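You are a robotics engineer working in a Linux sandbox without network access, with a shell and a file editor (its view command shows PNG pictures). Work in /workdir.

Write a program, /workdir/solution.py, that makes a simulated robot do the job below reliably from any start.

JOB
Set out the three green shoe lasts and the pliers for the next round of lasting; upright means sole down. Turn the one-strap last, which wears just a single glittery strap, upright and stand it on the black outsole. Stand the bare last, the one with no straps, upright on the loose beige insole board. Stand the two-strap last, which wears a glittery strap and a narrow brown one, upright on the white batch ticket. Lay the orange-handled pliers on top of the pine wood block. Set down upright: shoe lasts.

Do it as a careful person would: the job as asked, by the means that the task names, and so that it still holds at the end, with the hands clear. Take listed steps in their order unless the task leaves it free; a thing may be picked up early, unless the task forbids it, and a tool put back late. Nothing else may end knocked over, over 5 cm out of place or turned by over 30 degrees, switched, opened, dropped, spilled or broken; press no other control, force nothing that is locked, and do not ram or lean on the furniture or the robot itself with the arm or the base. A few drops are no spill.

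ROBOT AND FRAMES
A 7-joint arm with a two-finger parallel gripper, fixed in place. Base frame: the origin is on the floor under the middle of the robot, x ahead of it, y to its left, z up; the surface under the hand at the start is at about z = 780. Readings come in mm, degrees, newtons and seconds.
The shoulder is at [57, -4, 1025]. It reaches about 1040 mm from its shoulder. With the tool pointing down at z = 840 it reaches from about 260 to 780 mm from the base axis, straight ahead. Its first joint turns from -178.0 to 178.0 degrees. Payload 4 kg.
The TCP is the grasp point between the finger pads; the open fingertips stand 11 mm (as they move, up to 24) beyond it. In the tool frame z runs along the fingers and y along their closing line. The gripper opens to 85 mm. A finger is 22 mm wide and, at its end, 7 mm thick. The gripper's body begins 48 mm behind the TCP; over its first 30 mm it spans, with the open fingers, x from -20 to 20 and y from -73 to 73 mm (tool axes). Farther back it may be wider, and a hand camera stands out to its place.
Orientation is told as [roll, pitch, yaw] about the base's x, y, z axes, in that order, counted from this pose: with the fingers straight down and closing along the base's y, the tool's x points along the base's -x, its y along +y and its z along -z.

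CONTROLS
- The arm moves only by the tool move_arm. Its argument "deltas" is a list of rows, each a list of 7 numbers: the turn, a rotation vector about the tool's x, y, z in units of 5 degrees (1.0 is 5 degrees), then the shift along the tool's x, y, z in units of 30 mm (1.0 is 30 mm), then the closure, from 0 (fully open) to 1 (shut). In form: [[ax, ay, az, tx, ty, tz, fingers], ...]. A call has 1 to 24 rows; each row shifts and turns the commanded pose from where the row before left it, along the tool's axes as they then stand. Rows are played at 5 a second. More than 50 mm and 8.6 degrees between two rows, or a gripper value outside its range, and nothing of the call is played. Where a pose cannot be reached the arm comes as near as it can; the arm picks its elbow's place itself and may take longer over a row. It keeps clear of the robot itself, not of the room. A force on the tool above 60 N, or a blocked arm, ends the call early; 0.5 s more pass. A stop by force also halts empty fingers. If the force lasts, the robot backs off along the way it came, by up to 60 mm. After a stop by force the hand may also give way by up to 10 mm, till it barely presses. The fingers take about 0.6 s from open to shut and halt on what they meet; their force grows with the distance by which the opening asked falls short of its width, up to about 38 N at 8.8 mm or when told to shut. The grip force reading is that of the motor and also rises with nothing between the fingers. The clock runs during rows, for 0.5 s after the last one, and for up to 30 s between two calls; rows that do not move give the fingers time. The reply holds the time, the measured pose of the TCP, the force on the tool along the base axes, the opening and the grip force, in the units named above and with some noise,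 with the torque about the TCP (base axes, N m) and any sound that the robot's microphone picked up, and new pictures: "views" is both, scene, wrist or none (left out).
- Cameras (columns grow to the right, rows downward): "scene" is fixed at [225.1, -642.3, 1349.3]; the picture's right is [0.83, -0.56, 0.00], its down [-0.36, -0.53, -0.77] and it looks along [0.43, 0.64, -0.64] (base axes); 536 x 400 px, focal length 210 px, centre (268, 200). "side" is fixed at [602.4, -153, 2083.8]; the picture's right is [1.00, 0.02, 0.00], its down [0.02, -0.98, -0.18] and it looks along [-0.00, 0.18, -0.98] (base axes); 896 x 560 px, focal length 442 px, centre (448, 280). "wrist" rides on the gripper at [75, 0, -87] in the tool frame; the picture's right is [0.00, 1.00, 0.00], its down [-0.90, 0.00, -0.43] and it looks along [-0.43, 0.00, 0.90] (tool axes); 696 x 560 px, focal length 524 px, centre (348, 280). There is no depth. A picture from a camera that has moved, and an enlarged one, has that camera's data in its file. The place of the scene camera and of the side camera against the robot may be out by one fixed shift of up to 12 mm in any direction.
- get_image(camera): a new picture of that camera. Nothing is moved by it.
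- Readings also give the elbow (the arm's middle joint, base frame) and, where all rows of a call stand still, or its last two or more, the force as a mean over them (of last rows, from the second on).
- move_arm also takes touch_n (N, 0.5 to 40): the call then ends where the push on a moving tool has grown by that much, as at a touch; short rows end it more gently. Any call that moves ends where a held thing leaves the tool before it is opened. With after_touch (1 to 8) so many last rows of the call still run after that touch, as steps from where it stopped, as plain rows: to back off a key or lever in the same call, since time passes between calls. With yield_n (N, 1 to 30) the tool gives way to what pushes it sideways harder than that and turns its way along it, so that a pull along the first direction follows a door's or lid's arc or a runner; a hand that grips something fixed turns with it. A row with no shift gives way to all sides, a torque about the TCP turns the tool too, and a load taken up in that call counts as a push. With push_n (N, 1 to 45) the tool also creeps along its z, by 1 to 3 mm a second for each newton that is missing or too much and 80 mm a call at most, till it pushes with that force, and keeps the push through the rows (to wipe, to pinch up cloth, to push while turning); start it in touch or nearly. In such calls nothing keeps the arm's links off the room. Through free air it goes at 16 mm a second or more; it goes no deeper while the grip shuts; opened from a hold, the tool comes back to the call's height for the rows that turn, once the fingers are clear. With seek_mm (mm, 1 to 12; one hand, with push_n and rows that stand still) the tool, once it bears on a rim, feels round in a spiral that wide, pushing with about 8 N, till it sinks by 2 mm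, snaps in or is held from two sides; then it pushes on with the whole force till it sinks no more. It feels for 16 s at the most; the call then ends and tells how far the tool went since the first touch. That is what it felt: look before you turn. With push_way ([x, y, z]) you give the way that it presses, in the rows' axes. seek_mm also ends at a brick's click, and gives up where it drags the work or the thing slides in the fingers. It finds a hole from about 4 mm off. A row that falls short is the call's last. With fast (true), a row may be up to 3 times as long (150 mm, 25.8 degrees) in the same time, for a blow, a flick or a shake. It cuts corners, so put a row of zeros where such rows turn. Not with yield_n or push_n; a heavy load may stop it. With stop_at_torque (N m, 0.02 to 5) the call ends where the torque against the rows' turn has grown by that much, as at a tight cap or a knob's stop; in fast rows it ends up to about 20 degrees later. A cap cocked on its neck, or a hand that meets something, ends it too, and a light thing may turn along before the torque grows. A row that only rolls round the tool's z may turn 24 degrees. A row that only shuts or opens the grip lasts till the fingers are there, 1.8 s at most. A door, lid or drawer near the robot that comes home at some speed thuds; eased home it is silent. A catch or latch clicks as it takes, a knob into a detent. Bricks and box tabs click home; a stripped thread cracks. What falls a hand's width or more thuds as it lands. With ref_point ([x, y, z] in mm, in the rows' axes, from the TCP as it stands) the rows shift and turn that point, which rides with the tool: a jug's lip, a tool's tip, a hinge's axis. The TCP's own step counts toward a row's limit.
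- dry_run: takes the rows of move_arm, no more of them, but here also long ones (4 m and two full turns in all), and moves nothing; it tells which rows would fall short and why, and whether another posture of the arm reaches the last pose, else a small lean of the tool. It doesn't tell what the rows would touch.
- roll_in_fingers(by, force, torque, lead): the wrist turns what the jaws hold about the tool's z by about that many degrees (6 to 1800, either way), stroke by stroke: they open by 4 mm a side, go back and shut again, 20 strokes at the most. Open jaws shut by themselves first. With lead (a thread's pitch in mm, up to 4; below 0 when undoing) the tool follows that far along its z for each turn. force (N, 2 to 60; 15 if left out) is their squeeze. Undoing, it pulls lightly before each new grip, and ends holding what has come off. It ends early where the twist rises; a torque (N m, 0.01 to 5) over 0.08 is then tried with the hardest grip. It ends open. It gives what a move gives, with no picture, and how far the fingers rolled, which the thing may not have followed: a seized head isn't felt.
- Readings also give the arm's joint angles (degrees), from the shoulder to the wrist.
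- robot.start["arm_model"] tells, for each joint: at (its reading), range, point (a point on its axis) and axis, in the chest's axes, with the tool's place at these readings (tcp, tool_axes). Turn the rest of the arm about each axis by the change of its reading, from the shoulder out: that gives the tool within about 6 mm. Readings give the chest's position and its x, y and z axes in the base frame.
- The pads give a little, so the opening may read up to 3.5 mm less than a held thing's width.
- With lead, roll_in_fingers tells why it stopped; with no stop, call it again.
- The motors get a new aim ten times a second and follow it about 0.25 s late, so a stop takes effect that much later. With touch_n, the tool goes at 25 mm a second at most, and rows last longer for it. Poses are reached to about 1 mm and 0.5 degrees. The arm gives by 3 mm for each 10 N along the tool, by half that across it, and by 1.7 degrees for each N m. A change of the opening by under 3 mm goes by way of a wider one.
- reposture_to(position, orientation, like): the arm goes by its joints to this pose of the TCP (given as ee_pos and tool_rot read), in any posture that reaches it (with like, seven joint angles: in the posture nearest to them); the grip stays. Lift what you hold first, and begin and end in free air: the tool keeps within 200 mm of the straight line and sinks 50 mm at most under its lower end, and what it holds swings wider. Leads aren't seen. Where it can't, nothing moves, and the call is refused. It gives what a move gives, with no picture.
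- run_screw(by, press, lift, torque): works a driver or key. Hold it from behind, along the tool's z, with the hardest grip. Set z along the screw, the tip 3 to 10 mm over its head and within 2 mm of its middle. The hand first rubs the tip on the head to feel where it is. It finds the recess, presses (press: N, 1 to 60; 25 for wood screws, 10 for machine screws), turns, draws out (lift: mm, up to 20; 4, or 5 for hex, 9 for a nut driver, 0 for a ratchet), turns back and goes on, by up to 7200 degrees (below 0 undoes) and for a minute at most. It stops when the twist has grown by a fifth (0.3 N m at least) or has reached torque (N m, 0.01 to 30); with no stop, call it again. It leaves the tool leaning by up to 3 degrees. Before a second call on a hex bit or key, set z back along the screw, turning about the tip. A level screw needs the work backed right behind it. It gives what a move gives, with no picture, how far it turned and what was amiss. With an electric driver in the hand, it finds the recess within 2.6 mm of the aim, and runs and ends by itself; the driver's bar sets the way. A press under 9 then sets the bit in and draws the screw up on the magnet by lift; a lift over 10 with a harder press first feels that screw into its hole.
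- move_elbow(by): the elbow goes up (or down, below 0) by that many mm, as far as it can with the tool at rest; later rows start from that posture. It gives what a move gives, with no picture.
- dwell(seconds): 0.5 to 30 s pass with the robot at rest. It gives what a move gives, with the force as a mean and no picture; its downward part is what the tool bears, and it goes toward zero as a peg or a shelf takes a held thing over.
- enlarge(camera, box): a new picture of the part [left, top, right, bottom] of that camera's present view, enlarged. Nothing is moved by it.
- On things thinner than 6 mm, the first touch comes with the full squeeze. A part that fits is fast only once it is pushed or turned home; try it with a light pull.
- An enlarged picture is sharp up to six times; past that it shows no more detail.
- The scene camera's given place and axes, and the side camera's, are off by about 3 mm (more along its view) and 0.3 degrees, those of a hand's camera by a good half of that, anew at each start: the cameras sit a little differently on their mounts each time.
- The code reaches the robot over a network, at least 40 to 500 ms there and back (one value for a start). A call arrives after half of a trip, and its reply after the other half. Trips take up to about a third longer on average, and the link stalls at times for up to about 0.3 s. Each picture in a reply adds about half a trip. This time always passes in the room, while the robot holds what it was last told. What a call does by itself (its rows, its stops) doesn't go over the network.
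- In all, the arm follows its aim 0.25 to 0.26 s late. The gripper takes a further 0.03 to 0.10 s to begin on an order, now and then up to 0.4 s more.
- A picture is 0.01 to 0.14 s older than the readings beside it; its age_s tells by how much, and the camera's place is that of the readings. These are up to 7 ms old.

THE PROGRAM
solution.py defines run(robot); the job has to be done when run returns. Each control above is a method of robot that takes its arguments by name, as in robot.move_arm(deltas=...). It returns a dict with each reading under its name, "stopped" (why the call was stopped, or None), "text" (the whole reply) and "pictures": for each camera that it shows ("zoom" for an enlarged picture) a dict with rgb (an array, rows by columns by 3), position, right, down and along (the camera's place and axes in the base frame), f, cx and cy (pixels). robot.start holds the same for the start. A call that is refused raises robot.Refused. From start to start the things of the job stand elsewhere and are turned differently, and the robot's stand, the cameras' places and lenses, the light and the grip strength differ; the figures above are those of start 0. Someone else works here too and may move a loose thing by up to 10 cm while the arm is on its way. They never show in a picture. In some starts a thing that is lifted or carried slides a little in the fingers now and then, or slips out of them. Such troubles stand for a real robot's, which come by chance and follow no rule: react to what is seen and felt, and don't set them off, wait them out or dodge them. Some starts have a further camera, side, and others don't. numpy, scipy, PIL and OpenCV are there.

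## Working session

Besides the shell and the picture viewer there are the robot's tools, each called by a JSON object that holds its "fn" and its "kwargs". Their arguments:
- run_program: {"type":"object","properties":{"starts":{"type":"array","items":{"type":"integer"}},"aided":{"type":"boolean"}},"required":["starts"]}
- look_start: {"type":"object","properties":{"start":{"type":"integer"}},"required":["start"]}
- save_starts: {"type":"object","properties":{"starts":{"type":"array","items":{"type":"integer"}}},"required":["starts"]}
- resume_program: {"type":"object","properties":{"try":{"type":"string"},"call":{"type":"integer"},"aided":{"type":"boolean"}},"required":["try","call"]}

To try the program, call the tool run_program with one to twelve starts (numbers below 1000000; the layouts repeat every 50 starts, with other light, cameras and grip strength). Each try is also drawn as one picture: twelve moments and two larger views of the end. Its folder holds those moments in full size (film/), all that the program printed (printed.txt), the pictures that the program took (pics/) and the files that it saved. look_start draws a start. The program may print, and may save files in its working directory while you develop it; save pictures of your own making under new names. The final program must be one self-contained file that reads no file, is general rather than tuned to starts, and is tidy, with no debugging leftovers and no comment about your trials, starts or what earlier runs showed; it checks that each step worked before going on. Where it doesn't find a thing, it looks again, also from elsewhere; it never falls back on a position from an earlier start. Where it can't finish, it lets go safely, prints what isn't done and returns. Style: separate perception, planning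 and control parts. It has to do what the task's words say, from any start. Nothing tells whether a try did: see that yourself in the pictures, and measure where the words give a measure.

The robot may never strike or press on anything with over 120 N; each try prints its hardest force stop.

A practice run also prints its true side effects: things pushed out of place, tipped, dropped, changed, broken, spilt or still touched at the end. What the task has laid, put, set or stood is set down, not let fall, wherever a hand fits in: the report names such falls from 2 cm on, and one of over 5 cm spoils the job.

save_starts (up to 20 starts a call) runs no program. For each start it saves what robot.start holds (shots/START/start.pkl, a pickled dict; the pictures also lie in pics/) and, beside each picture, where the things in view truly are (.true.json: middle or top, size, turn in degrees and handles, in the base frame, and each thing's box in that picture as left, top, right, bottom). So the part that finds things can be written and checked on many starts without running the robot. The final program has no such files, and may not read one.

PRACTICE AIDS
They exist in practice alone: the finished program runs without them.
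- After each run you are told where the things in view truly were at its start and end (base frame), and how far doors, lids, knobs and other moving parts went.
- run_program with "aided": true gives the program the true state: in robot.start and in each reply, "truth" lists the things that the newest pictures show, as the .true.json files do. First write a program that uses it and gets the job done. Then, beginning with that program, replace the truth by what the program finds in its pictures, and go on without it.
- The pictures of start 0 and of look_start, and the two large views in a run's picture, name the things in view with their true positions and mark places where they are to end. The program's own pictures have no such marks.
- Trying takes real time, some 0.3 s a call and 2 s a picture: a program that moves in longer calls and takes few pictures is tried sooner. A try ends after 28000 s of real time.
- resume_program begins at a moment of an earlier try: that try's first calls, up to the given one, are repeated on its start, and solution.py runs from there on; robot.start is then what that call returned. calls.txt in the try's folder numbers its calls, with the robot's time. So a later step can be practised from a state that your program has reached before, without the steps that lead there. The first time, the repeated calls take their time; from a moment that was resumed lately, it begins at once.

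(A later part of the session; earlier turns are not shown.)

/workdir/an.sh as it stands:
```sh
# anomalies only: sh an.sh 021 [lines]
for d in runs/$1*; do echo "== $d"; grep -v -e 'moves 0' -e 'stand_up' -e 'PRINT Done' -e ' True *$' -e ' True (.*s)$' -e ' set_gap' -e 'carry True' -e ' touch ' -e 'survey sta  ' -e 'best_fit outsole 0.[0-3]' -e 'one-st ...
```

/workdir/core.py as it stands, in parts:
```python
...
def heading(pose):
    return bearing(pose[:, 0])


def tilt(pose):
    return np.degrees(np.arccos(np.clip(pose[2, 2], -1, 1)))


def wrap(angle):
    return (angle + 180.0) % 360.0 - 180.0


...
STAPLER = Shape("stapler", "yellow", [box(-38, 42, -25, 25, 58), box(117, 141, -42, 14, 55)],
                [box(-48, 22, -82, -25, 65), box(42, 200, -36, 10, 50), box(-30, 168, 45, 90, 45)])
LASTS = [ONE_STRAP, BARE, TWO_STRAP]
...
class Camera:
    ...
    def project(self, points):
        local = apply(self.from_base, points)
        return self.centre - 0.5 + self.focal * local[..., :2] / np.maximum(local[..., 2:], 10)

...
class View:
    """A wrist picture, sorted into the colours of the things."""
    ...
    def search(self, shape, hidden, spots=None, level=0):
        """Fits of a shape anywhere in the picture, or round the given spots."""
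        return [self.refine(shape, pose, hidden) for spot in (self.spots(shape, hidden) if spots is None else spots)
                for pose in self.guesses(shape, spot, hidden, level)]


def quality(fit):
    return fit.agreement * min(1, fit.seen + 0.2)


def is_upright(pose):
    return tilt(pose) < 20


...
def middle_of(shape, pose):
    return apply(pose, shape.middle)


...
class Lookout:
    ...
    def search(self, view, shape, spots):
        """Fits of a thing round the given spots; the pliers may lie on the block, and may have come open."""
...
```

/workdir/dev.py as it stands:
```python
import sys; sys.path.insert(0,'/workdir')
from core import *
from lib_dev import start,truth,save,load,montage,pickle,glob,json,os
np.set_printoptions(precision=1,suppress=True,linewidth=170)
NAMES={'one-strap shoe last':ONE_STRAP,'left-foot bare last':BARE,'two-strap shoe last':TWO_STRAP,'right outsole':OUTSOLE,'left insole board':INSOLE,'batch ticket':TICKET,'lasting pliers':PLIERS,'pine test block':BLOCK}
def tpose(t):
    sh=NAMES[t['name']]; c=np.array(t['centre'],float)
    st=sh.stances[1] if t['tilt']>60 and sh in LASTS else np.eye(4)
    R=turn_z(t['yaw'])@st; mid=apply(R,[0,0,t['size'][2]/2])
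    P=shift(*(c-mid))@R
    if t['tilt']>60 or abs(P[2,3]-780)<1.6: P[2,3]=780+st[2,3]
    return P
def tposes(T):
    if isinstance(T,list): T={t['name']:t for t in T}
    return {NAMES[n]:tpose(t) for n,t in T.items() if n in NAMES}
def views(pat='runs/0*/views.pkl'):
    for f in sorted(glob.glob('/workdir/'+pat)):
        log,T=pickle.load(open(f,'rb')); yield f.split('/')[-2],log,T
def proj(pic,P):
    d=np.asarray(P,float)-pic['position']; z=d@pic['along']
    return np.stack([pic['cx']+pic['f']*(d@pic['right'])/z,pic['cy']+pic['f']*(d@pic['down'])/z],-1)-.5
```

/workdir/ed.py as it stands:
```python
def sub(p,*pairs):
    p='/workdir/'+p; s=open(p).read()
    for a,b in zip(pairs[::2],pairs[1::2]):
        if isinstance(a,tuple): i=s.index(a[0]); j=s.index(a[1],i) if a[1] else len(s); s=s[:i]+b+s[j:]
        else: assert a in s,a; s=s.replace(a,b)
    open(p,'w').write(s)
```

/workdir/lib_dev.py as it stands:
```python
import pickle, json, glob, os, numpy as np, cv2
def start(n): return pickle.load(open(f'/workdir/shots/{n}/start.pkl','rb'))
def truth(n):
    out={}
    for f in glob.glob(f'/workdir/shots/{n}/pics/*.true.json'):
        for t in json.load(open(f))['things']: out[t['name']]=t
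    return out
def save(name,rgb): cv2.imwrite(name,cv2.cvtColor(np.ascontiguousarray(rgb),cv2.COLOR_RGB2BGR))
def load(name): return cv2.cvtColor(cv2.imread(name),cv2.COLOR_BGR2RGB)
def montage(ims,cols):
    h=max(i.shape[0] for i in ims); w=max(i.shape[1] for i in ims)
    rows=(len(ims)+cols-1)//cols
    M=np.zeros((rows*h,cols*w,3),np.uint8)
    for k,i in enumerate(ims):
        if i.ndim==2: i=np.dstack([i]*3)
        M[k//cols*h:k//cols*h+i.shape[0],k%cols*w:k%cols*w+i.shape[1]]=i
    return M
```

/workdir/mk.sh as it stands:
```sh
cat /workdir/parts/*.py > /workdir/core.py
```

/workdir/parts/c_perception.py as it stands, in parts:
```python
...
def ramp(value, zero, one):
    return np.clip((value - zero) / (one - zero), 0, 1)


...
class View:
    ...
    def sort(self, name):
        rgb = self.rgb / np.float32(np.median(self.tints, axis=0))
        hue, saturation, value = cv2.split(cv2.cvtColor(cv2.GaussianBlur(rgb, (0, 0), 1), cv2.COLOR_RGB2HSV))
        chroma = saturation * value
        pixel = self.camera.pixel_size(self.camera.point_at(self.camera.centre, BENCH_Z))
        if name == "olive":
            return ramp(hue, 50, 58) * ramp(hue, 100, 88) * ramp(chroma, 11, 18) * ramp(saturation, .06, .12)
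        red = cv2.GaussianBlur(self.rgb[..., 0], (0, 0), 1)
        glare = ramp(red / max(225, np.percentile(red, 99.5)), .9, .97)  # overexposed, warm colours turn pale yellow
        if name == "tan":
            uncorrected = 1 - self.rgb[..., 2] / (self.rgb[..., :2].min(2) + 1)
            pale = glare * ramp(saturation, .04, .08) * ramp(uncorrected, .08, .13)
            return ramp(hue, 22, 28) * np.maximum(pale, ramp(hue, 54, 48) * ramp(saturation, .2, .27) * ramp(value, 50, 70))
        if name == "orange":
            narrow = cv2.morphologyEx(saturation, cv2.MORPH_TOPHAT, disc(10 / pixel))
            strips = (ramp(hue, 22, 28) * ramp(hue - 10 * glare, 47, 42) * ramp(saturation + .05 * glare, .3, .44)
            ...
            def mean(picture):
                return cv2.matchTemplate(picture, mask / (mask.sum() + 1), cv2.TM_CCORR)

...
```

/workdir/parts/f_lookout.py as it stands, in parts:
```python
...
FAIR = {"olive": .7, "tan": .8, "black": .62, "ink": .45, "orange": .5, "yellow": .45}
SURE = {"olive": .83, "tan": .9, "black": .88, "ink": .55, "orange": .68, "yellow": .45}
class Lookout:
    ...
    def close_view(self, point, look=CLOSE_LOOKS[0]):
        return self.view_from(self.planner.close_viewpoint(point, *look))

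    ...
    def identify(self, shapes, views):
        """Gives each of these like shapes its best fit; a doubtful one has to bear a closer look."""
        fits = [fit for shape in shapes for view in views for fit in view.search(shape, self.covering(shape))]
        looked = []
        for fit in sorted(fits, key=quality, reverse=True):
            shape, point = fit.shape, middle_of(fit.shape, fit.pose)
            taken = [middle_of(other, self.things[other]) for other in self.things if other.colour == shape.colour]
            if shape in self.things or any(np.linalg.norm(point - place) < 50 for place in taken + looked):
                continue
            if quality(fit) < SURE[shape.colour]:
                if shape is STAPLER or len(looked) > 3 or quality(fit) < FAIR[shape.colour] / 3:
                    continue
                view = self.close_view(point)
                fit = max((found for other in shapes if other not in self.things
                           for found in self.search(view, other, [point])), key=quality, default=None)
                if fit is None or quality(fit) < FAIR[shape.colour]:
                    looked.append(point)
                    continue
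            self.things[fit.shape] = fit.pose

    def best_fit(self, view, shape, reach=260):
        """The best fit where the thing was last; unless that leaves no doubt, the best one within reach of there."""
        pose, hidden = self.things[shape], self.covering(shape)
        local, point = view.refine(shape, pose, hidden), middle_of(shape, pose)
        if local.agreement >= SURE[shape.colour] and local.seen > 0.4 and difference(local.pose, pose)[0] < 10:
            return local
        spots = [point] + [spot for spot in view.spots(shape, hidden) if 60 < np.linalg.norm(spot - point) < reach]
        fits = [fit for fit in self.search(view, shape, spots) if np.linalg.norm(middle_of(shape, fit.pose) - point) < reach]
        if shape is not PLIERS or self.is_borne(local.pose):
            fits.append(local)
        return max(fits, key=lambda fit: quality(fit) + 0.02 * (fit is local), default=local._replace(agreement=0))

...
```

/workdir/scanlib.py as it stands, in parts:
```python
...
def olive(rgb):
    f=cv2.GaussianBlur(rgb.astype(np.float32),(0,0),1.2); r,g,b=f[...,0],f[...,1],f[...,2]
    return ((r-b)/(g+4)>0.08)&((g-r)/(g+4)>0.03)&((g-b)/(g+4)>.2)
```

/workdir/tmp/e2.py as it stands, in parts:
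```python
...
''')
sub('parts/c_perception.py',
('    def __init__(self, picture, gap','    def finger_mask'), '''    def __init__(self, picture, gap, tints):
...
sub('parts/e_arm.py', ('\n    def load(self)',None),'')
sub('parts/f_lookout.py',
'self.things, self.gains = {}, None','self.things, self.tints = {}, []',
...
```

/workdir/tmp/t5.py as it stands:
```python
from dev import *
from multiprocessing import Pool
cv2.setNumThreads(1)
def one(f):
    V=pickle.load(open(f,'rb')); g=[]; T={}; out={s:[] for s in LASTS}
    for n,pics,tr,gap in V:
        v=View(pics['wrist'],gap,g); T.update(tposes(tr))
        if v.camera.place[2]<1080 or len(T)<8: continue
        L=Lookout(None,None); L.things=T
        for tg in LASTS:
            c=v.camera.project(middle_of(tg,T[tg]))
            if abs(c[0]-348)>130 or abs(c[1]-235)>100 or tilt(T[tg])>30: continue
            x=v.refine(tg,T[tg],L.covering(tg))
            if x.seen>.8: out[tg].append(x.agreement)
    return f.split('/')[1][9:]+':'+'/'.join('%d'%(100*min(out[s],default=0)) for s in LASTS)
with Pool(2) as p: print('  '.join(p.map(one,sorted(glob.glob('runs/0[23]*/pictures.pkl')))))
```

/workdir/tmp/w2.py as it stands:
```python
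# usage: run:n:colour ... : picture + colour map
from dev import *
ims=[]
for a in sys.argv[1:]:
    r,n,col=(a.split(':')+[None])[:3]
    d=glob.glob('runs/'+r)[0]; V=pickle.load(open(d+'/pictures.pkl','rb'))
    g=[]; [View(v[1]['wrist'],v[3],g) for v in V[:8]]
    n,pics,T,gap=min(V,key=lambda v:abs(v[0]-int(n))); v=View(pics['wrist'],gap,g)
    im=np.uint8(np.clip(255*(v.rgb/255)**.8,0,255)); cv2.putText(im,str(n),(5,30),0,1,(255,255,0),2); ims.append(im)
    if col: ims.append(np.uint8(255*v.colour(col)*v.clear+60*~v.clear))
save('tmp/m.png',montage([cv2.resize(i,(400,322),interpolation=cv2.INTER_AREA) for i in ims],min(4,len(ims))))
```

View /workdir/tmp/m.png

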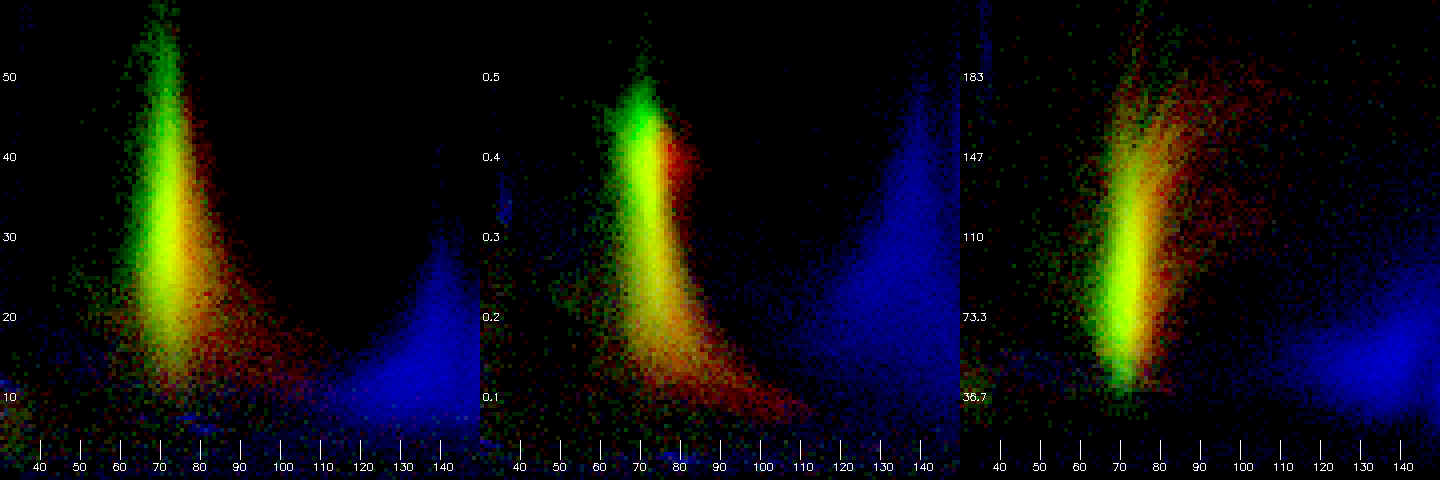

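```bash
cd /workdir; cat > tmp/t7.py <<'EOF'
from dev import *
A=np.load('tmp/olive.npy'); h,s,v=cv2.cvtColor(np.float32(A[None,:,:3]),cv2.COLOR_RGB2HSV)[0].T; c=s*v
C={'old':ramp(h,50,58)*ramp(h,100,88)*ramp(c,11,18)*ramp(s,.06,.12),
'a':ramp(h,50,58)*ramp(h-20*ramp(v,70,110),100,88)*ramp(c,8,12)*ramp(s,.05,.09),
'b':ramp(h,50,58)*ramp(h-20*ramp(v,70,110),100,88)*ramp(c,9,13)*ramp(s,.06,.1),
'c':ramp(h,50,58)*ramp(h-15*ramp(v,70,110),100,88)*ramp(c,8,14)*ramp(s,.05,.1)}
for k,p in C.items():
    print(k,*['%s mean %.3f worst %.3f;'%(nm,p[m].mean(),f([p[m&(A[:,4]==i)].mean() for i in range(int(A[:,4].max())+1)])) for nm,m,f in (('two',A[:,3]==2,min),('oth',A[:,3]<2,min),('bg',A[:,3]==3,max))])
EOF
./py tmp/t7.py; cat > tmp/e.py <<'EOF'
from ed import sub
sub('parts/c_perception.py','''            return ramp(hue, 50, 58) * ramp(hue, 100, 88) * ramp(chroma, 11, 18) * ramp(saturation, .06, .12)
''','''            sheen = 20 * ramp(value, 70, 110)  # where they shine, the lasts look greener
            return ramp(hue, 50, 58) * ramp(hue - sheen, 100, 88) * ramp(chroma, 8, 12) * ramp(saturation, .05, .09)
''')
EOF
./py tmp/e.py; ./py tmp/t5.py;  ./py tmp/w2.py 037_start4013:7:olive 037_start4013:83:olive 037_start4013:160:olive 037_start4013:177:olive 036_start3002:9:olive 036_start2005:85:olive
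```

```text
old two mean 0.911 worst 0.736; oth mean 0.966 worst 0.917; bg mean 0.001 worst 0.012;
a two mean 0.956 worst 0.929; oth mean 0.975 worst 0.966; bg mean 0.002 worst 0.034;
b two mean 0.952 worst 0.912; oth mean 0.974 worst 0.962; bg mean 0.002 worst 0.030;
c two mean 0.950 worst 0.898; oth mean 0.974 worst 0.960; bg mean 0.002 worst 0.029;
0:90/95/87  10:89/94/87  24:87/91/84  8:90/90/86  1:90/94/88  13:92/93/87  2:89/91/87  5:90/92/87  6:89/94/88  7:90/90/87  9:91/94/88  11:92/94/88  15:92/93/86  18:91/90/87  3:90/93/87  4:91/93/87  12:93/92/84  20:92/94/88  22:90/94/85  26:91/93/87  28:89/92/84  57:89/92/88  68:90/90/85  71:90/91/87  1025:90/93/88  1029:93/94/87  1025:91/91/87  1027:93/92/87  2001:90/93/88  2005:91/91/87  3002:91/92/88  4003:92/94/88  4013:89/88/82  66:89/92/84  70:91/93/88
```

View /workdir/tmp/m.png

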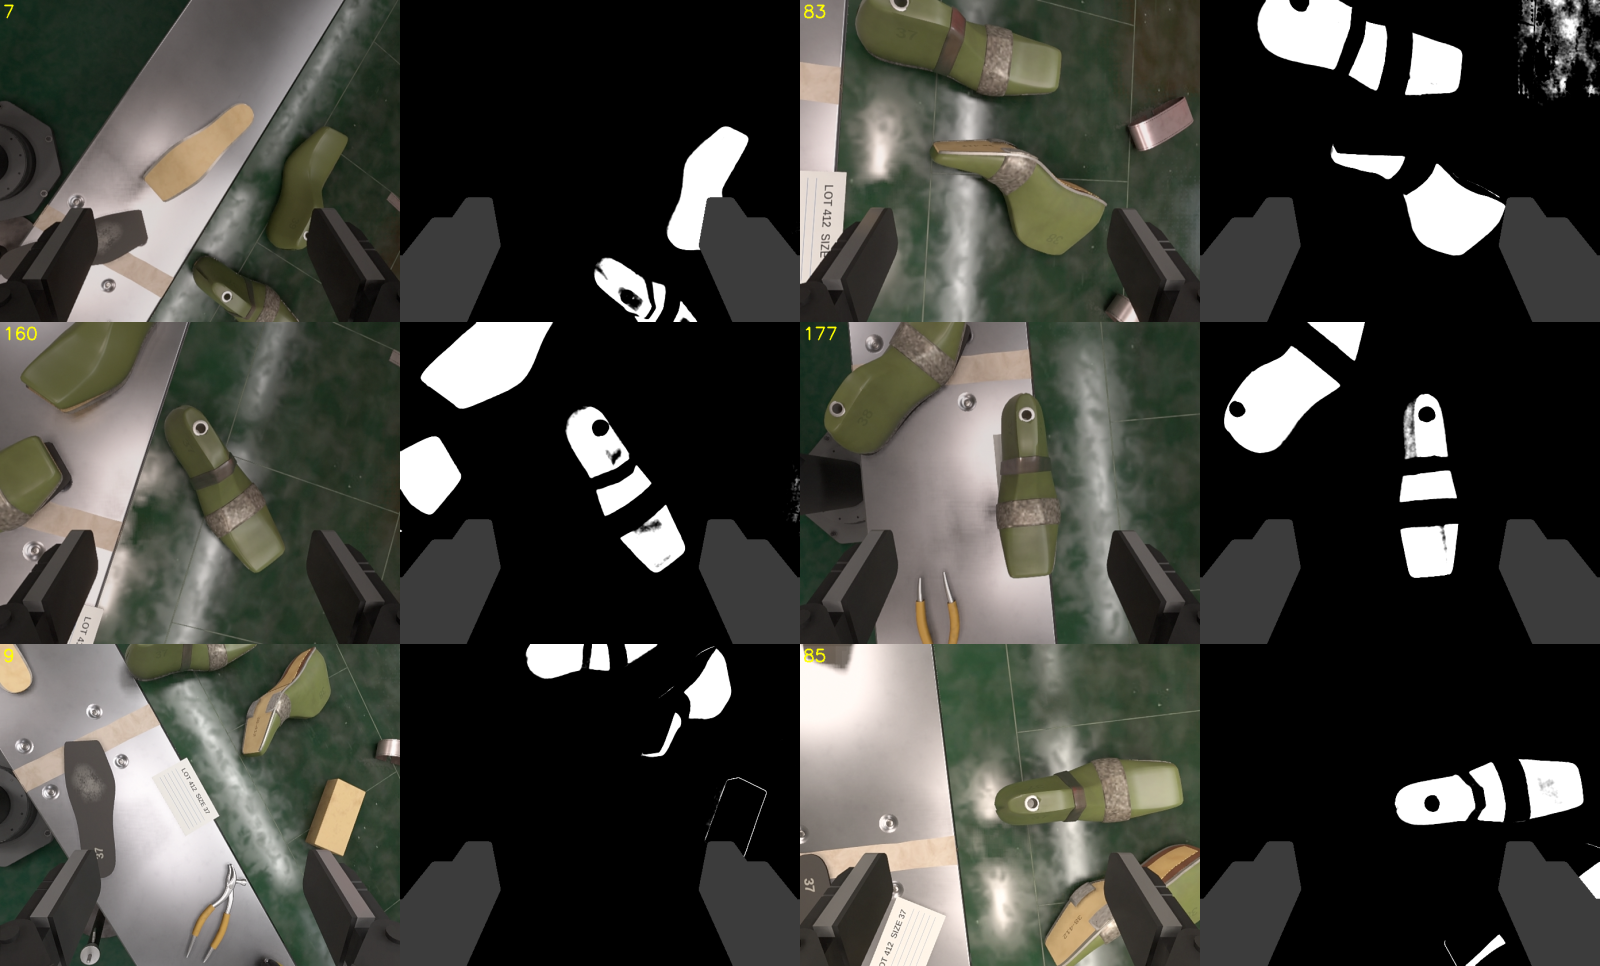

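```bash
cd /workdir; cat > tmp/sv3.py <<'EOF'
from dev import *
from multiprocessing import Pool
cv2.setNumThreads(1)
def one(f):
    V=pickle.load(open(f,'rb'))[:7]; g=[]; T={}
    W=[View(v[1]['wrist'],v[3],g) for v in V]
    for v in V: T.update(tposes(v[2]))
    out=f.split('/')[1][9:]+':'
    for tg in LASTS:
        fits=[x for w in W for x in w.search(tg,{})]
        d=lambda x:np.linalg.norm((middle_of(tg,x.pose)-middle_of(tg,T[tg]))[:2])
        ok=lambda x:d(x)<25 and abs(wrap(heading(x.pose)-heading(T[tg])))<10 and is_upright(x.pose)==is_upright(T[tg])
        out+=' %d/%d'%(100*max([quality(x) for x in fits if ok(x)],default=0),100*max([quality(x) for x in fits if not ok(x)],default=0))
    return out
with Pool(2) as p: print(' | '.join(p.map(one,sorted(glob.glob('runs/0[23]*/pictures.pkl'))[-22:],1)))
EOF
time ./py tmp/sv3.py
```

```text
18: 90/82 95/87 92/72 | 3: 89/82 94/83 90/72 | 4: 90/83 94/89 89/73 | 12: 91/85 95/84 89/73 | 20: 90/83 68/72 90/71 | 22: 93/84 95/85 90/73 | 26: 89/83 93/92 90/69 | 28: 89/80 94/81 91/71 | 57: 88/83 93/82 87/70 | 68: 91/84 95/87 91/73 | 71: 89/82 90/78 90/76 | 1025: 92/83 94/84 90/73 | 1029: 91/85 95/78 90/74 | 1025: 92/82 94/84 90/74 | 1027: 88/85 93/91 90/69 | 2001: 92/84 95/82 90/74 | 2005: 85/84 94/85 89/71 | 3002: 89/81 96/87 89/74 | 4003: 89/82 95/83 90/75 | 4013: 69/80 97/90 88/73 | 66: 0/84 92/83 90/62 | 70: 88/85 67/74 89/70
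real	5m11.590s
user	8m30.215s
sys	0m8.459s
```

```bash
cd /workdir; cat > tmp/sv4.py <<'EOF'
from dev import *
from multiprocessing import Pool
cv2.setNumThreads(1)
def one(f):
    V=pickle.load(open(f,'rb'))[:7]; g=[]; T={}
    W=[View(v[1]['wrist'],v[3],g) for v in V]
    for v in V: T.update(tposes(v[2]))
    out=f.split('/')[1][9:]+':'
    fits=[x for tg in LASTS for w in W for x in w.search(tg,{})]
    for tg in LASTS:
        here=[x for x in fits if np.linalg.norm((middle_of(x.shape,x.pose)-middle_of(tg,T[tg]))[:2])<70]
        ok=lambda x:x.shape is tg and abs(wrap(heading(x.pose)-heading(T[tg])))<10 and is_upright(x.pose)==is_upright(T[tg])
        r=max([x for x in here if ok(x)],key=quality,default=None); w=max([x for x in here if not ok(x)],key=quality,default=None)
        out+=' | %s %s'%(tg.name[:3],r and '%d(%d)'%(100*quality(r),100*r.seen))+(' vs %s t%d h%d %d(%d)'%(w.shape.name[:3],tilt(w.pose),wrap(heading(w.pose)-heading(T[tg])),100*quality(w),100*w.seen) if w else '')
    return out
with Pool(2) as p: print('\n'.join(p.map(one,[glob.glob('runs/0[23]*start%d/pictures.pkl'%n)[-1] for n in (26,1027,4013,66,70,20,4,2005)],1)))
EOF
time ./py tmp/sv4.py
```

```text
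26: | one 89(75) vs bar t102 h1 65(77) | bar 93(81) vs bar t102 h7 92(82) | two 90(99) vs one t0 h-4 83(99)
1027: | one 88(99) vs two t102 h-2 69(99) | bar 93(81) vs bar t102 h4 91(86) | two 90(95) vs one t0 h-4 85(93)
4013: | one 69(60) vs two t102 h-1 60(65) | bar 97(85) vs bar t102 h4 90(81) | two 88(99) vs one t0 h-4 80(99)
66: | one 66(90) vs bar t102 h0 58(66) | bar 92(99) vs one t102 h-171 83(83) | two 90(99) vs one t0 h-4 84(99)
70: | one 88(96) vs two t102 h-2 70(96) | bar 67(52) vs one t102 h-15 80(88) | two 89(99) vs one t0 h-5 85(93)
20: | one 90(95) vs two t102 h-2 71(96) | bar 68(52) vs one t102 h-14 79(86) | two 90(99) vs one t0 h-5 83(94)
4: | one 90(99) vs two t102 h-1 73(99) | bar 94(98) vs bar t102 h5 89(76) | two 89(93) vs one t0 h-4 83(93)
2005: | one 85(78) vs two t102 h-2 71(84) | bar 94(99) vs bar t0 h-176 85(99) | two 89(99) vs one t0 h-5 84(99)
real	1m47.228s
user	3m2.453s
sys	0m3.431s
```

```bash
cd /workdir; cat > tmp/e.py <<'EOF'
from ed import sub
sub('parts/f_lookout.py',('''            if quality(fit) < SURE[shape.colour]:''','''    def best_fit'''),'''            sure = quality(fit) >= SURE[shape.colour]
            if not sure and (shape is STAPLER or len(looked) > 3 or quality(fit) < FAIR[shape.colour] / 3):
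                continue
            if not sure or shape in LASTS:  # from afar, one last is easily taken for another
                view = self.close_view(point)
                closer = [found for other in shapes if other not in self.things
                          for found in self.search(view, other, [point]) if quality(found) >= FAIR[shape.colour]]
                if not sure and not closer:
                    looked.append(point)
                    continue
                fit = max(closer, key=quality, default=fit)
            self.things[fit.shape] = fit.pose

''')
EOF
./py tmp/e.py; cat > tmp/sv5.py <<'EOF'
from dev import *
from multiprocessing import Pool
cv2.setNumThreads(1)
def one(f):
    V=pickle.load(open(f,'rb')); g=[]; T={}; done=set(); out=[]
    for i,(n,pics,tr,gap) in enumerate(V):
        v=View(pics['wrist'],gap,g); T.update(tposes(tr))
        if i<7 or not 1080<v.camera.place[2]<1260: continue
        for tg in LASTS:
            p=middle_of(tg,T[tg]); c=v.camera.project(p)
            if tg in done or abs(c[0]-348)>45 or abs(c[1]-235)>60: continue
            done.add(tg); here=[x for s in LASTS for x in v.search(s,{},[p]) if np.linalg.norm((middle_of(x.shape,x.pose)-p)[:2])<70]
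            ok=lambda x:x.shape is tg and abs(wrap(heading(x.pose)-heading(T[tg])))<10 and is_upright(x.pose)==is_upright(T[tg])
            r=max([quality(x) for x in here if ok(x)],default=0); w=max([x for x in here if not ok(x)],key=quality)
            out.append((tg.name[:3],int(100*(r-quality(w))),'%s:%d vs %s t%d h%d'%(f.split('/')[1][9:],100*r,w.shape.name[:3],tilt(w.pose),wrap(heading(w.pose)-heading(T[tg])))))
    return out
with Pool(2) as p: R=sum(p.map(one,sorted(glob.glob('runs/0[23]*/pictures.pkl')),1),[])
for k in ('one','bar','two'): x=sorted(r[1:] for r in R if r[0]==k); print(k,len(x),x[:5],'median',x[len(x)//2][0])
EOF
time ./py tmp/sv5.py
```

```text
one 31 [(12, '2:91 vs two t0 h4'), (13, '0:92 vs two t0 h5'), (14, '28:91 vs two t0 h4'), (14, '6:89 vs two t0 h5'), (15, '1027:89 vs two t102 h-2')] median 16
bar 23 [(7, '10:94 vs bar t0 h-178'), (7, '13:94 vs bar t0 h-176'), (9, '4003:94 vs bar t0 h-178'), (9, '4013:95 vs bar t0 h-175'), (10, '18:94 vs bar t0 h176')] median 14
two 29 [(5, '7:87 vs one t0 h-4'), (7, '57:89 vs one t0 h-5'), (8, '1027:90 vs one t0 h-4'), (8, '12:89 vs one t0 h-5'), (8, '2005:89 vs one t0 h-5')] median 9
real	3m26.448s
user	5m24.470s
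sys	0m17.365s
```

```bash
cd /workdir; sh mk.sh; python -c "import core; print('ok')"; grep -n "from afar" parts/f_lookout.py; cat solution.py
```

```text
ok
66:            if not sure or shape in LASTS:  # from afar, one last is easily taken for another
import sys; sys.path.insert(0,'/workdir')
from wrap import run
```

{"fn": "run_program", "kwargs": {"starts": [108,110,113,119,121,124], "aided": true}}

```text
start 108: the program ran to its end; ended at 484 s after 156 calls; force stops 0; side effects: none; picture: runs/038_start108/film.png
truly, at the start (base frame, mm): one-strap shoe last middle [766.0, 424.0, 812.0], turned -116.0 degrees; right outsole middle [444.0, 117.0, 782.0], turned -45.0 degrees; left-foot bare last middle [319.0, 751.0, 830.0], turned 126.0 degrees; left insole board middle [138.0, 558.0, 804.0], turned -10.0 degrees; two-strap shoe last middle [579.0, 573.0, 832.0], turned 41.0 degrees; batch ticket middle [549.0, 224.0, 781.0], turned -38.0 degrees; lasting pliers middle [729.0, 69.0, 787.0], turned -45.0 degrees; pine test block middle [1020.0, 162.0, 797.0], turned 5.0 degrees
truly, at the end (base frame, mm): one-strap shoe last middle [448.0, 119.0, 836.0], turned -45.0 degrees; right outsole middle [444.0, 117.0, 782.0], turned -45.0 degrees; left-foot bare last middle [132.0, 558.0, 835.0], turned -11.0 degrees; left insole board middle [145.0, 555.0, 804.0], turned -23.0 degrees; two-strap shoe last middle [541.0, 234.0, 833.0], turned 142.0 degrees; batch ticket middle [543.0, 227.0, 781.0], turned -38.0 degrees; lasting pliers middle [981.0, 160.0, 822.0], turned -177.0 degrees; pine test block middle [1020.0, 162.0, 797.0], turned 5.0 degrees; pliers handle middle [985.0, 147.0, 821.0], turned to 0.1 degrees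 (shut 0.0, open 32.0); air stapler middle [894.0, -176.0, 801.0], turned 144.0 degrees; safety foot middle [983.0, -117.0, 796.0], slid to -0.0 (shut 0.0, open 5.0)
truly, parts that move: pliers handle turns from 0 (shut) to 32 (open) degrees: 1.5 at the start, -0 to 1.5 on the way, 0.1 at the end; safety foot slides from 0 (shut) to 5 (open) mm: -0 at the start, -0 to -0 on the way, -0 at the end; magazine cover slides from 0 (shut) to 105 (open) mm: 0 at the start, 0 to 0 on the way, 0 at the end; staple carton flap turns from 0 (shut) to 88 (open) degrees: 86 at the start, 86 to 86 on the way, 86 at the end
Not done: the pliers on the pine block, as no grip reaches both places.

start 110: the program ran to its end; ended at 455 s after 158 calls; force stops 0; side effects: none; picture: runs/038_start110/film.png
truly, at the start (base frame, mm): one-strap shoe last middle [731.0, 389.0, 812.0], turned -116.0 degrees; right outsole middle [451.0, 134.0, 782.0], turned -48.0 degrees; left-foot bare last middle [258.0, 753.0, 830.0], turned 128.0 degrees; left insole board middle [131.0, 360.0, 804.0], turned -49.0 degrees; two-strap shoe last middle [542.0, 438.0, 832.0], turned 42.0 degrees; batch ticket middle [584.0, 173.0, 781.0], turned -45.0 degrees; lasting pliers middle [683.0, -88.0, 787.0], turned 71.0 degrees; pine test block middle [946.0, 210.0, 797.0], turned -102.0 degrees
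truly, at the end (base frame, mm): one-strap shoe last middle [451.0, 137.0, 836.0], turned -48.0 degrees; right outsole middle [451.0, 134.0, 782.0], turned -48.0 degrees; left-foot bare last middle [127.0, 363.0, 834.0], turned -50.0 degrees; left insole board middle [131.0, 360.0, 804.0], turned -49.0 degrees; two-strap shoe last middle [592.0, 168.0, 833.0], turned -45.0 degrees; batch ticket middle [584.0, 172.0, 781.0], turned -45.0 degrees; lasting pliers middle [936.0, 210.0, 821.0], turned -162.0 degrees; pine test block middle [946.0, 210.0, 797.0], turned -102.0 degrees; pliers handle middle [943.0, 199.0, 821.0], turned to -0.0 degrees (shut 0.0, open 32.0); medium heel band middle [1002.0, 385.0, 804.0]; air stapler middle [858.0, -211.0, 801.0], turned 144.0 degrees; safety foot middle [948.0, -152.0, 796.0], slid to -0.0 (shut 0.0, open 5.0)
truly, parts that move: pliers handle turns from 0 (shut) to 32 (open) degrees: 1.5 at the start, -0 to 1.5 on the way, -0 at the end; power switch turns from 0 (shut) to 90 (open) degrees: 90 at the start, 90 to 90 on the way, 90 at the end; direction switch turns from 0 (shut) to 90 (open) degrees: 0 at the start, 0 to 0 on the way, 0 at the end; red stop button slides from 0 (shut) to 4 (open) mm: -0 at the start, -0 to -0 on the way, -0 at the end; belt speed dial turns from -50 (shut) to 110 (open) degrees: 30 at the start, 30 to 30 on the way, 30 at the end; green start button slides from 0 (shut) to 4 (open) mm: -0 at the start, -0 to -0 on the way, -0 at the end; stapler trigger turns from 0 (shut) to 24 (open) degrees: -0 at the start, -0 to -0 on the way, -0 at the end; magazine cover slides from 0 (shut) to 105 (open) mm: 0 at the start, 0 to 0 on the way, 0 at the end
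Done: the three lasts and the pliers are set out.

start 113: the program ran to its end; ended at 377 s after 138 calls; force stops 0; side effects: none; picture: runs/038_start113/film.png
truly, at the start (base frame, mm): one-strap shoe last middle [601.0, -590.0, 812.0], turned 154.0 degrees; right outsole middle [379.0, -231.0, 782.0], turned 1.0 degrees; left-foot bare last middle [811.0, -224.0, 830.0], turned 54.0 degrees; left insole board middle [637.0, -107.0, 804.0], turned -151.0 degrees; two-strap shoe last middle [650.0, -401.0, 832.0], turned -48.0 degrees; batch ticket middle [385.0, -443.0, 781.0], turned -135.0 degrees; lasting pliers middle [130.0, -504.0, 787.0], turned 48.0 degrees; pine test block middle [292.0, -787.0, 797.0], turned -46.0 degrees
truly, at the end (base frame, mm): one-strap shoe last middle [379.0, -234.0, 836.0], turned 1.0 degrees; right outsole middle [379.0, -231.0, 782.0], turned 1.0 degrees; left-foot bare last middle [637.0, -109.0, 834.0], turned -152.0 degrees; left insole board middle [635.0, -107.0, 804.0], turned -151.0 degrees; two-strap shoe last middle [391.0, -435.0, 833.0], turned 45.0 degrees; batch ticket middle [385.0, -443.0, 781.0], turned -135.0 degrees; lasting pliers middle [314.0, -798.0, 821.0], turned 75.0 degrees; pine test block middle [292.0, -787.0, 797.0], turned -46.0 degrees; pliers handle middle [301.0, -798.0, 821.0], turned to -0.0 degrees (shut 0.0, open 32.0); air stapler middle [1.0, -717.0, 801.0], turned 54.0 degrees; stapler trigger middle [21.0, -738.0, 800.0], turned to -0.0 degrees (shut 0.0, open 24.0); safety foot middle [60.0, -806.0, 796.0], slid to -0.0 (shut 0.0, open 5.0); magazine cover middle [-58.0, -758.0, 799.0], slid to 0.0 (shut 0.0, open 105.0); air coupler middle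 [-96.0, -651.0, 800.0], turned 54.0 degrees; staple carton middle [-80.0, -795.0, 791.0], turned 168.0 degrees
truly, parts that move: pliers handle turns from 0 (shut) to 32 (open) degrees: 1.5 at the start, -0 to 1.5 on the way, -0 at the end; stapler trigger turns from 0 (shut) to 24 (open) degrees: -0 at the start, -0 to -0 on the way, -0 at the end; safety foot slides from 0 (shut) to 5 (open) mm: -0 at the start, -0 to -0 on the way, -0 at the end; magazine cover slides from 0 (shut) to 105 (open) mm: 0 at the start, 0 to 0 on the way, 0 at the end; staple carton flap turns from 0 (shut) to 88 (open) degrees: 86 at the start, 86 to 86 on the way, 86 at the end
Done: the three lasts and the pliers are set out.

start 119: the program ran to its end; ended at 374 s after 129 calls; force stops 0; side effects: none; picture: runs/038_start119/film.png
truly, at the start (base frame, mm): one-strap shoe last middle [731.0, 389.0, 812.0], turned -116.0 degrees; right outsole middle [407.0, 137.0, 782.0], turned -66.0 degrees; left-foot bare last middle [352.0, 694.0, 830.0], turned 161.0 degrees; left insole board middle [111.0, 548.0, 804.0], turned 97.0 degrees; two-strap shoe last middle [583.0, 575.0, 832.0], turned 41.0 degrees; batch ticket middle [584.0, 173.0, 781.0], turned -45.0 degrees; lasting pliers middle [641.0, -80.0, 787.0], turned 38.0 degrees; pine test block middle [880.0, 205.0, 797.0], turned -179.0 degrees
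truly, at the end (base frame, mm): one-strap shoe last middle [409.0, 139.0, 836.0], turned -66.0 degrees; right outsole middle [407.0, 137.0, 782.0], turned -66.0 degrees; left-foot bare last middle [109.0, 549.0, 834.0], turned 96.0 degrees; left insole board middle [111.0, 549.0, 804.0], turned 97.0 degrees; two-strap shoe last middle [592.0, 167.0, 833.0], turned -45.0 degrees; batch ticket middle [585.0, 172.0, 781.0], turned -45.0 degrees; lasting pliers middle [874.0, 208.0, 822.0], turned -179.0 degrees; pine test block middle [880.0, 205.0, 797.0], turned -179.0 degrees; pliers handle middle [878.0, 195.0, 821.0], turned to 0.0 degrees (shut 0.0, open 32.0)
truly, parts that move: pliers handle turns from 0 (shut) to 32 (open) degrees: 1.5 at the start, -0 to 1.5 on the way, 0 at the end; magazine cover slides from 0 (shut) to 105 (open) mm: 0 at the start, 0 to 0 on the way, 0 at the end; stand pin turns from 0 (shut) to 360 (open) degrees: 0 at the start, 0 to 0 on the way, 0 at the end; stand wing screw turns from 0 (shut) to 180 (open) degrees: 0 at the start, 0 to 0 on the way, 0 at the end
Done: the three lasts and the pliers are set out.

start 121: the program ran to its end; ended at 367 s after 135 calls; force stops 0; side effects: none; picture: runs/038_start121/film.png
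truly, at the start (base frame, mm): one-strap shoe last middle [731.0, 388.0, 812.0], turned -116.0 degrees; right outsole middle [398.0, 136.0, 782.0], turned 168.0 degrees; left-foot bare last middle [500.0, 688.0, 830.0], turned 57.0 degrees; left insole board middle [180.0, 446.0, 804.0], turned -89.0 degrees; two-strap shoe last middle [488.0, 475.0, 832.0], turned 43.0 degrees; batch ticket middle [584.0, 172.0, 781.0], turned -45.0 degrees; lasting pliers middle [608.0, 13.0, 787.0], turned 46.0 degrees; pine test block middle [865.0, 158.0, 797.0], turned 101.0 degrees; pliers handle middle [595.0, 20.0, 786.0], turned to 1.5 degrees (shut 0.0, open 32.0)
truly, at the end (base frame, mm): one-strap shoe last middle [400.0, 139.0, 836.0], turned 169.0 degrees; right outsole middle [398.0, 136.0, 782.0], turned 168.0 degrees; left-foot bare last middle [181.0, 447.0, 834.0], turned -89.0 degrees; left insole board middle [180.0, 445.0, 804.0], turned -88.0 degrees; two-strap shoe last middle [598.0, 172.0, 834.0], turned -15.0 degrees; batch ticket middle [584.0, 172.0, 781.0], turned -45.0 degrees; lasting pliers middle [860.0, 154.0, 821.0], turned -139.0 degrees; pine test block middle [866.0, 158.0, 797.0], turned 101.0 degrees; pliers handle middle [871.0, 146.0, 821.0], turned to 0.0 degrees (shut 0.0, open 32.0); air stapler middle [858.0, -212.0, 801.0], turned 144.0 degrees; stapler trigger middle [879.0, -192.0, 800.0], turned to -0.0 degrees (shut 0.0, open 24.0); safety foot middle [948.0, -152.0, 796.0], slid to -0.0 (shut 0.0, open 5.0)
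truly, parts that move: pliers handle turns from 0 (shut) to 32 (open) degrees: 1.5 at the start, -0 to 1.5 on the way, 0 at the end; stapler trigger turns from 0 (shut) to 24 (open) degrees: -0 at the start, -0 to -0 on the way, -0 at the end; safety foot slides from 0 (shut) to 5 (open) mm: -0 at the start, -0 to -0 on the way, -0 at the end; magazine cover slides from 0 (shut) to 105 (open) mm: 0 at the start, 0 to 0 on the way, 0 at the end; stand pin turns from 0 (shut) to 360 (open) degrees: 0 at the start, 0 to 0 on the way, 0 at the end; stand wing screw turns from 0 (shut) to 180 (open) degrees: 0 at the start, 0 to 0 on the way, 0 at the end
Done: the three lasts and the pliers are set out.

start 124: the program ran to its end; ended at 385 s after 130 calls; force stops 0; side effects: none; picture: runs/038_start124/film.png
truly, at the start (base frame, mm): one-strap shoe last middle [731.0, 389.0, 812.0], turned -116.0 degrees; right outsole middle [409.0, 81.0, 782.0], turned -45.0 degrees; left-foot bare last middle [426.0, 523.0, 830.0], turned -37.0 degrees; left insole board middle [62.0, 565.0, 804.0], turned -159.0 degrees; two-strap shoe last middle [330.0, 312.0, 832.0], turned -49.0 degrees; batch ticket middle [548.0, 137.0, 781.0], turned 21.0 degrees; lasting pliers middle [705.0, -6.0, 787.0], turned 148.0 degrees; pine test block middle [863.0, 117.0, 797.0], turned -48.0 degrees; pliers handle middle [701.0, -20.0, 786.0], turned to 1.5 degrees (shut 0.0, open 32.0)
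truly, at the end (base frame, mm): one-strap shoe last middle [409.0, 85.0, 836.0], turned -45.0 degrees; right outsole middle [409.0, 81.0, 782.0], turned -45.0 degrees; left-foot bare last middle [58.0, 565.0, 835.0], turned -159.0 degrees; left insole board middle [61.0, 565.0, 804.0], turned -159.0 degrees; two-strap shoe last middle [541.0, 139.0, 833.0], turned 171.0 degrees; batch ticket middle [547.0, 136.0, 781.0], turned 21.0 degrees; lasting pliers middle [857.0, 120.0, 822.0], turned 162.0 degrees; pine test block middle [863.0, 117.0, 797.0], turned -48.0 degrees; pliers handle middle [856.0, 107.0, 821.0], turned to 0.0 degrees (shut 0.0, open 32.0); air stapler middle [858.0, -211.0, 801.0], turned 144.0 degrees; stapler trigger middle [879.0, -191.0, 800.0], turned to -0.0 degrees (shut 0.0, open 24.0); safety foot middle [948.0, -152.0, 796.0], slid to -0.0 (shut 0.0, open 5.0)
truly, parts that move: pliers handle turns from 0 (shut) to 32 (open) degrees: 1.5 at the start, -0 to 1.5 on the way, 0 at the end; stapler trigger turns from 0 (shut) to 24 (open) degrees: -0 at the start, -0 to -0 on the way, -0 at the end; safety foot slides from 0 (shut) to 5 (open) mm: -0 at the start, -0 to -0 on the way, -0 at the end; magazine cover slides from 0 (shut) to 105 (open) mm: 0 at the start, 0 to 0 on the way, 0 at the end; staple carton flap turns from 0 (shut) to 88 (open) degrees: 86 at the start, 86 to 86 on the way, 86 at the end
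Done: the three lasts and the pliers are set out.
```

```bash
cd /workdir; sh an.sh 038 16
```

```text
== runs/038_start108
 69 228   TRUE left insole board [138, 558, 804] -10.0 -> [156, 549, 818] -22.0 23
 69 228   stop: the held thing left the tool [209, 663, 936] [-1, -0, 0] 0.0
 69 228 carry False gap 0 f0.1 
 74 239 best_fit bare last 0.91 seen 1.00 [227 649 780] y81 t0 d50 
 80 272   TRUE left insole board [156, 549, 818] -22.0 -> [145, 554, 804] -23.0 0
 90 293 set_out bare last moves 2 (20s)
104 328   TRUE batch ticket [549, 224, 781] -38.0 -> [542, 227, 781] -38.0 0
142 432   stop: the held thing left the tool [988, 160, 857] [-0, -0, -0] 0.0
147 444 best_fit pliers 0.64 seen 0.63 [981 162 815] y-176 t0 d36 
156 484 PRINT Not done: the pliers on the pine block, as no grip reaches both places.
156 484 END one [1 4 4] y0 t0; bar [-13  -2   5] y12 t0; two [-6  4  0] y180 t0; pli [-39   1  35] y178 t0;
== runs/038_start110
 43 152 survey sta ; pli err [6.  1.8 0. ] 1 (75s)
 60 203 best_fit batch ticket 0.22 seen 0.98 [583 177 780] y-45 t0 d2 
 63 211 best_fit batch ticket 0.19 seen 0.98 [582 178 780] y-45 t0 d3 
106 322 best_fit batch ticket 0.13 seen 1.00 [622 297 780] y-43 t0 d125 
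158 454 END one [-2  2  4] y0 t0; bar [-5 -1  4] y-1 t0; two [8 3 0] y0 t0; pli [  2 -10  34] y-60 t0;
== runs/038_start113
138 376 END one [ 0 -3  4] y0 t0; bar [-1  3  4] y-1 t0; two [-10  -1   0] y180 t0; pli [23  8 34] y121 t0;
== runs/038_start119
129 373 END one [-1  3  4] y0 t0; bar [0 2 4] y-1 t0; two [8 1 0] y0 t0; pli [ 6 -3 35] y0 t0;
== runs/038_start121
135 367 END one [-1 -3  4] y1 t0; bar [-2  1  4] y-1 t0; two [10 10  2] y30 t0; pli [-3  7 34] y120 t0;
== runs/038_start124
 25  86 survey sta ; pin err [-1.5  4.8  0. ] 180 (68s)
130 385 END one [-3  3  4] y0 t0; bar [ 3 -1  5] y0 t0; two [-5  5  0] y150 t0; pli [-6 -2 35] y-150 t0;
```

```bash
cd /workdir; grep -e 'bare last l' -e set_gap -e carry -e left -e touch runs/038_start108/log.txt | cut -c1-130 | sed -n 5,22p; echo; grep -A5 'approach bare last' runs/037_start66/log.txt | cut -c1-130 | sed -n 2,16p; python - <<'EOF'
import pickle
print([v[0] for v in pickle.load(open('runs/038_start110/pictures.pkl','rb'))])
EOF
./py tmp/w2.py 038_start110:60:ink 038_start110:63:ink 038_start110:104:ink 038_start110:106:ink 038_start110:108:ink 038_start108:74 038_start108:90
```

```text
 63 214 approach bare last l-35 s0 T True
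 66 222 set_gap 57 F21 
 69 228   TRUE left insole board [138.0, 558.0, 804.0] -10.0 -> [156.0, 549.0, 818.0] -22.0 23
 69 228   stop: stopped in row 5: the held thing left the tool; the commanded pose is now the measured one [209.7, 663.1, 936.4] [
 69 228 carry False gap 0 f0.1 
 76 261 approach bare last l12 s0 T True
 79 270 set_gap 68 F21 
 80 272   TRUE left insole board [156.0, 549.0, 818.0] -22.0 -> [145.0, 554.0, 804.0] -23.0 0
 83 278 carry True gap 68 f-5.9 
 84 281   touch [107.0, 563.9, 833.8] [0.4, -1.0, -3.8] 68.3 [([132.0, 559.0, 837.0], 0)]
 99 316 set_gap 60 F21 
103 325 carry True gap 60 f-6.4 
104 328   touch [556.8, 221.9, 844.3] [0.3, 0.4, -4.8] 59.1 [([541.0, 234.0, 833.0], 1)]
119 372 set_gap 38 F21 
121 377 carry True gap 38 f-1.9 
123 381   touch [757.3, 103.8, 803.2] [-1.3, -0.7, -1.8] 37.7 [([756.0, 78.0, 787.0], 0)]
136 419 set_gap 38 F21 
140 427 carry True gap 38 f-3.3 

 71 233 approach bare last l12 s0 T True
 74 241 set_gap 67 F20 
 80 253 carry True gap 67 f-5.8 
 81 256   touch [555.6, 386.6, 829.5] [-0.1, 0.3, -3.6] 67.0 [([567.0, 412.0, 830.0], 0)]
 96 292 approach bare last l-52 s0 T True
 99 300 set_gap 52 F20 
101 304   stop: stopped in row 6: the held thing left the tool; the commanded pose is now the measured one [598.5, 470.4, 943.9] [
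101 304 carry False gap 0 f-0.3 
109 321 best_fit bare last 0.92 seen 1.00 [574 459 780] y40 t0 d75 
115 336 approach bare last l-52 s0 T True
118 345 set_gap 51 F20 
121 352 carry True gap 51 f-6.5 
122 355   touch [662.8, 646.6, 861.4] [0.2, 0.2, -4.5] 50.8 [([705.0, 675.0, 834.0], 1)]
130 378 set_out bare last moves 4 ====== (28s)
136 395 approach two-strap last l-15 s0 T True
[2, 4, 6, 8, 10, 12, 14, 17, 19, 21, 23, 26, 27, 29, 31, 33, 35, 37, 39, 41, 43, 46, 48, 60, 63, 67, 80, 82, 84, 87, 102, 104, 106, 108, 110, 123, 125, 127, 132, 142, 148, 150, 153, 155, 157]
```

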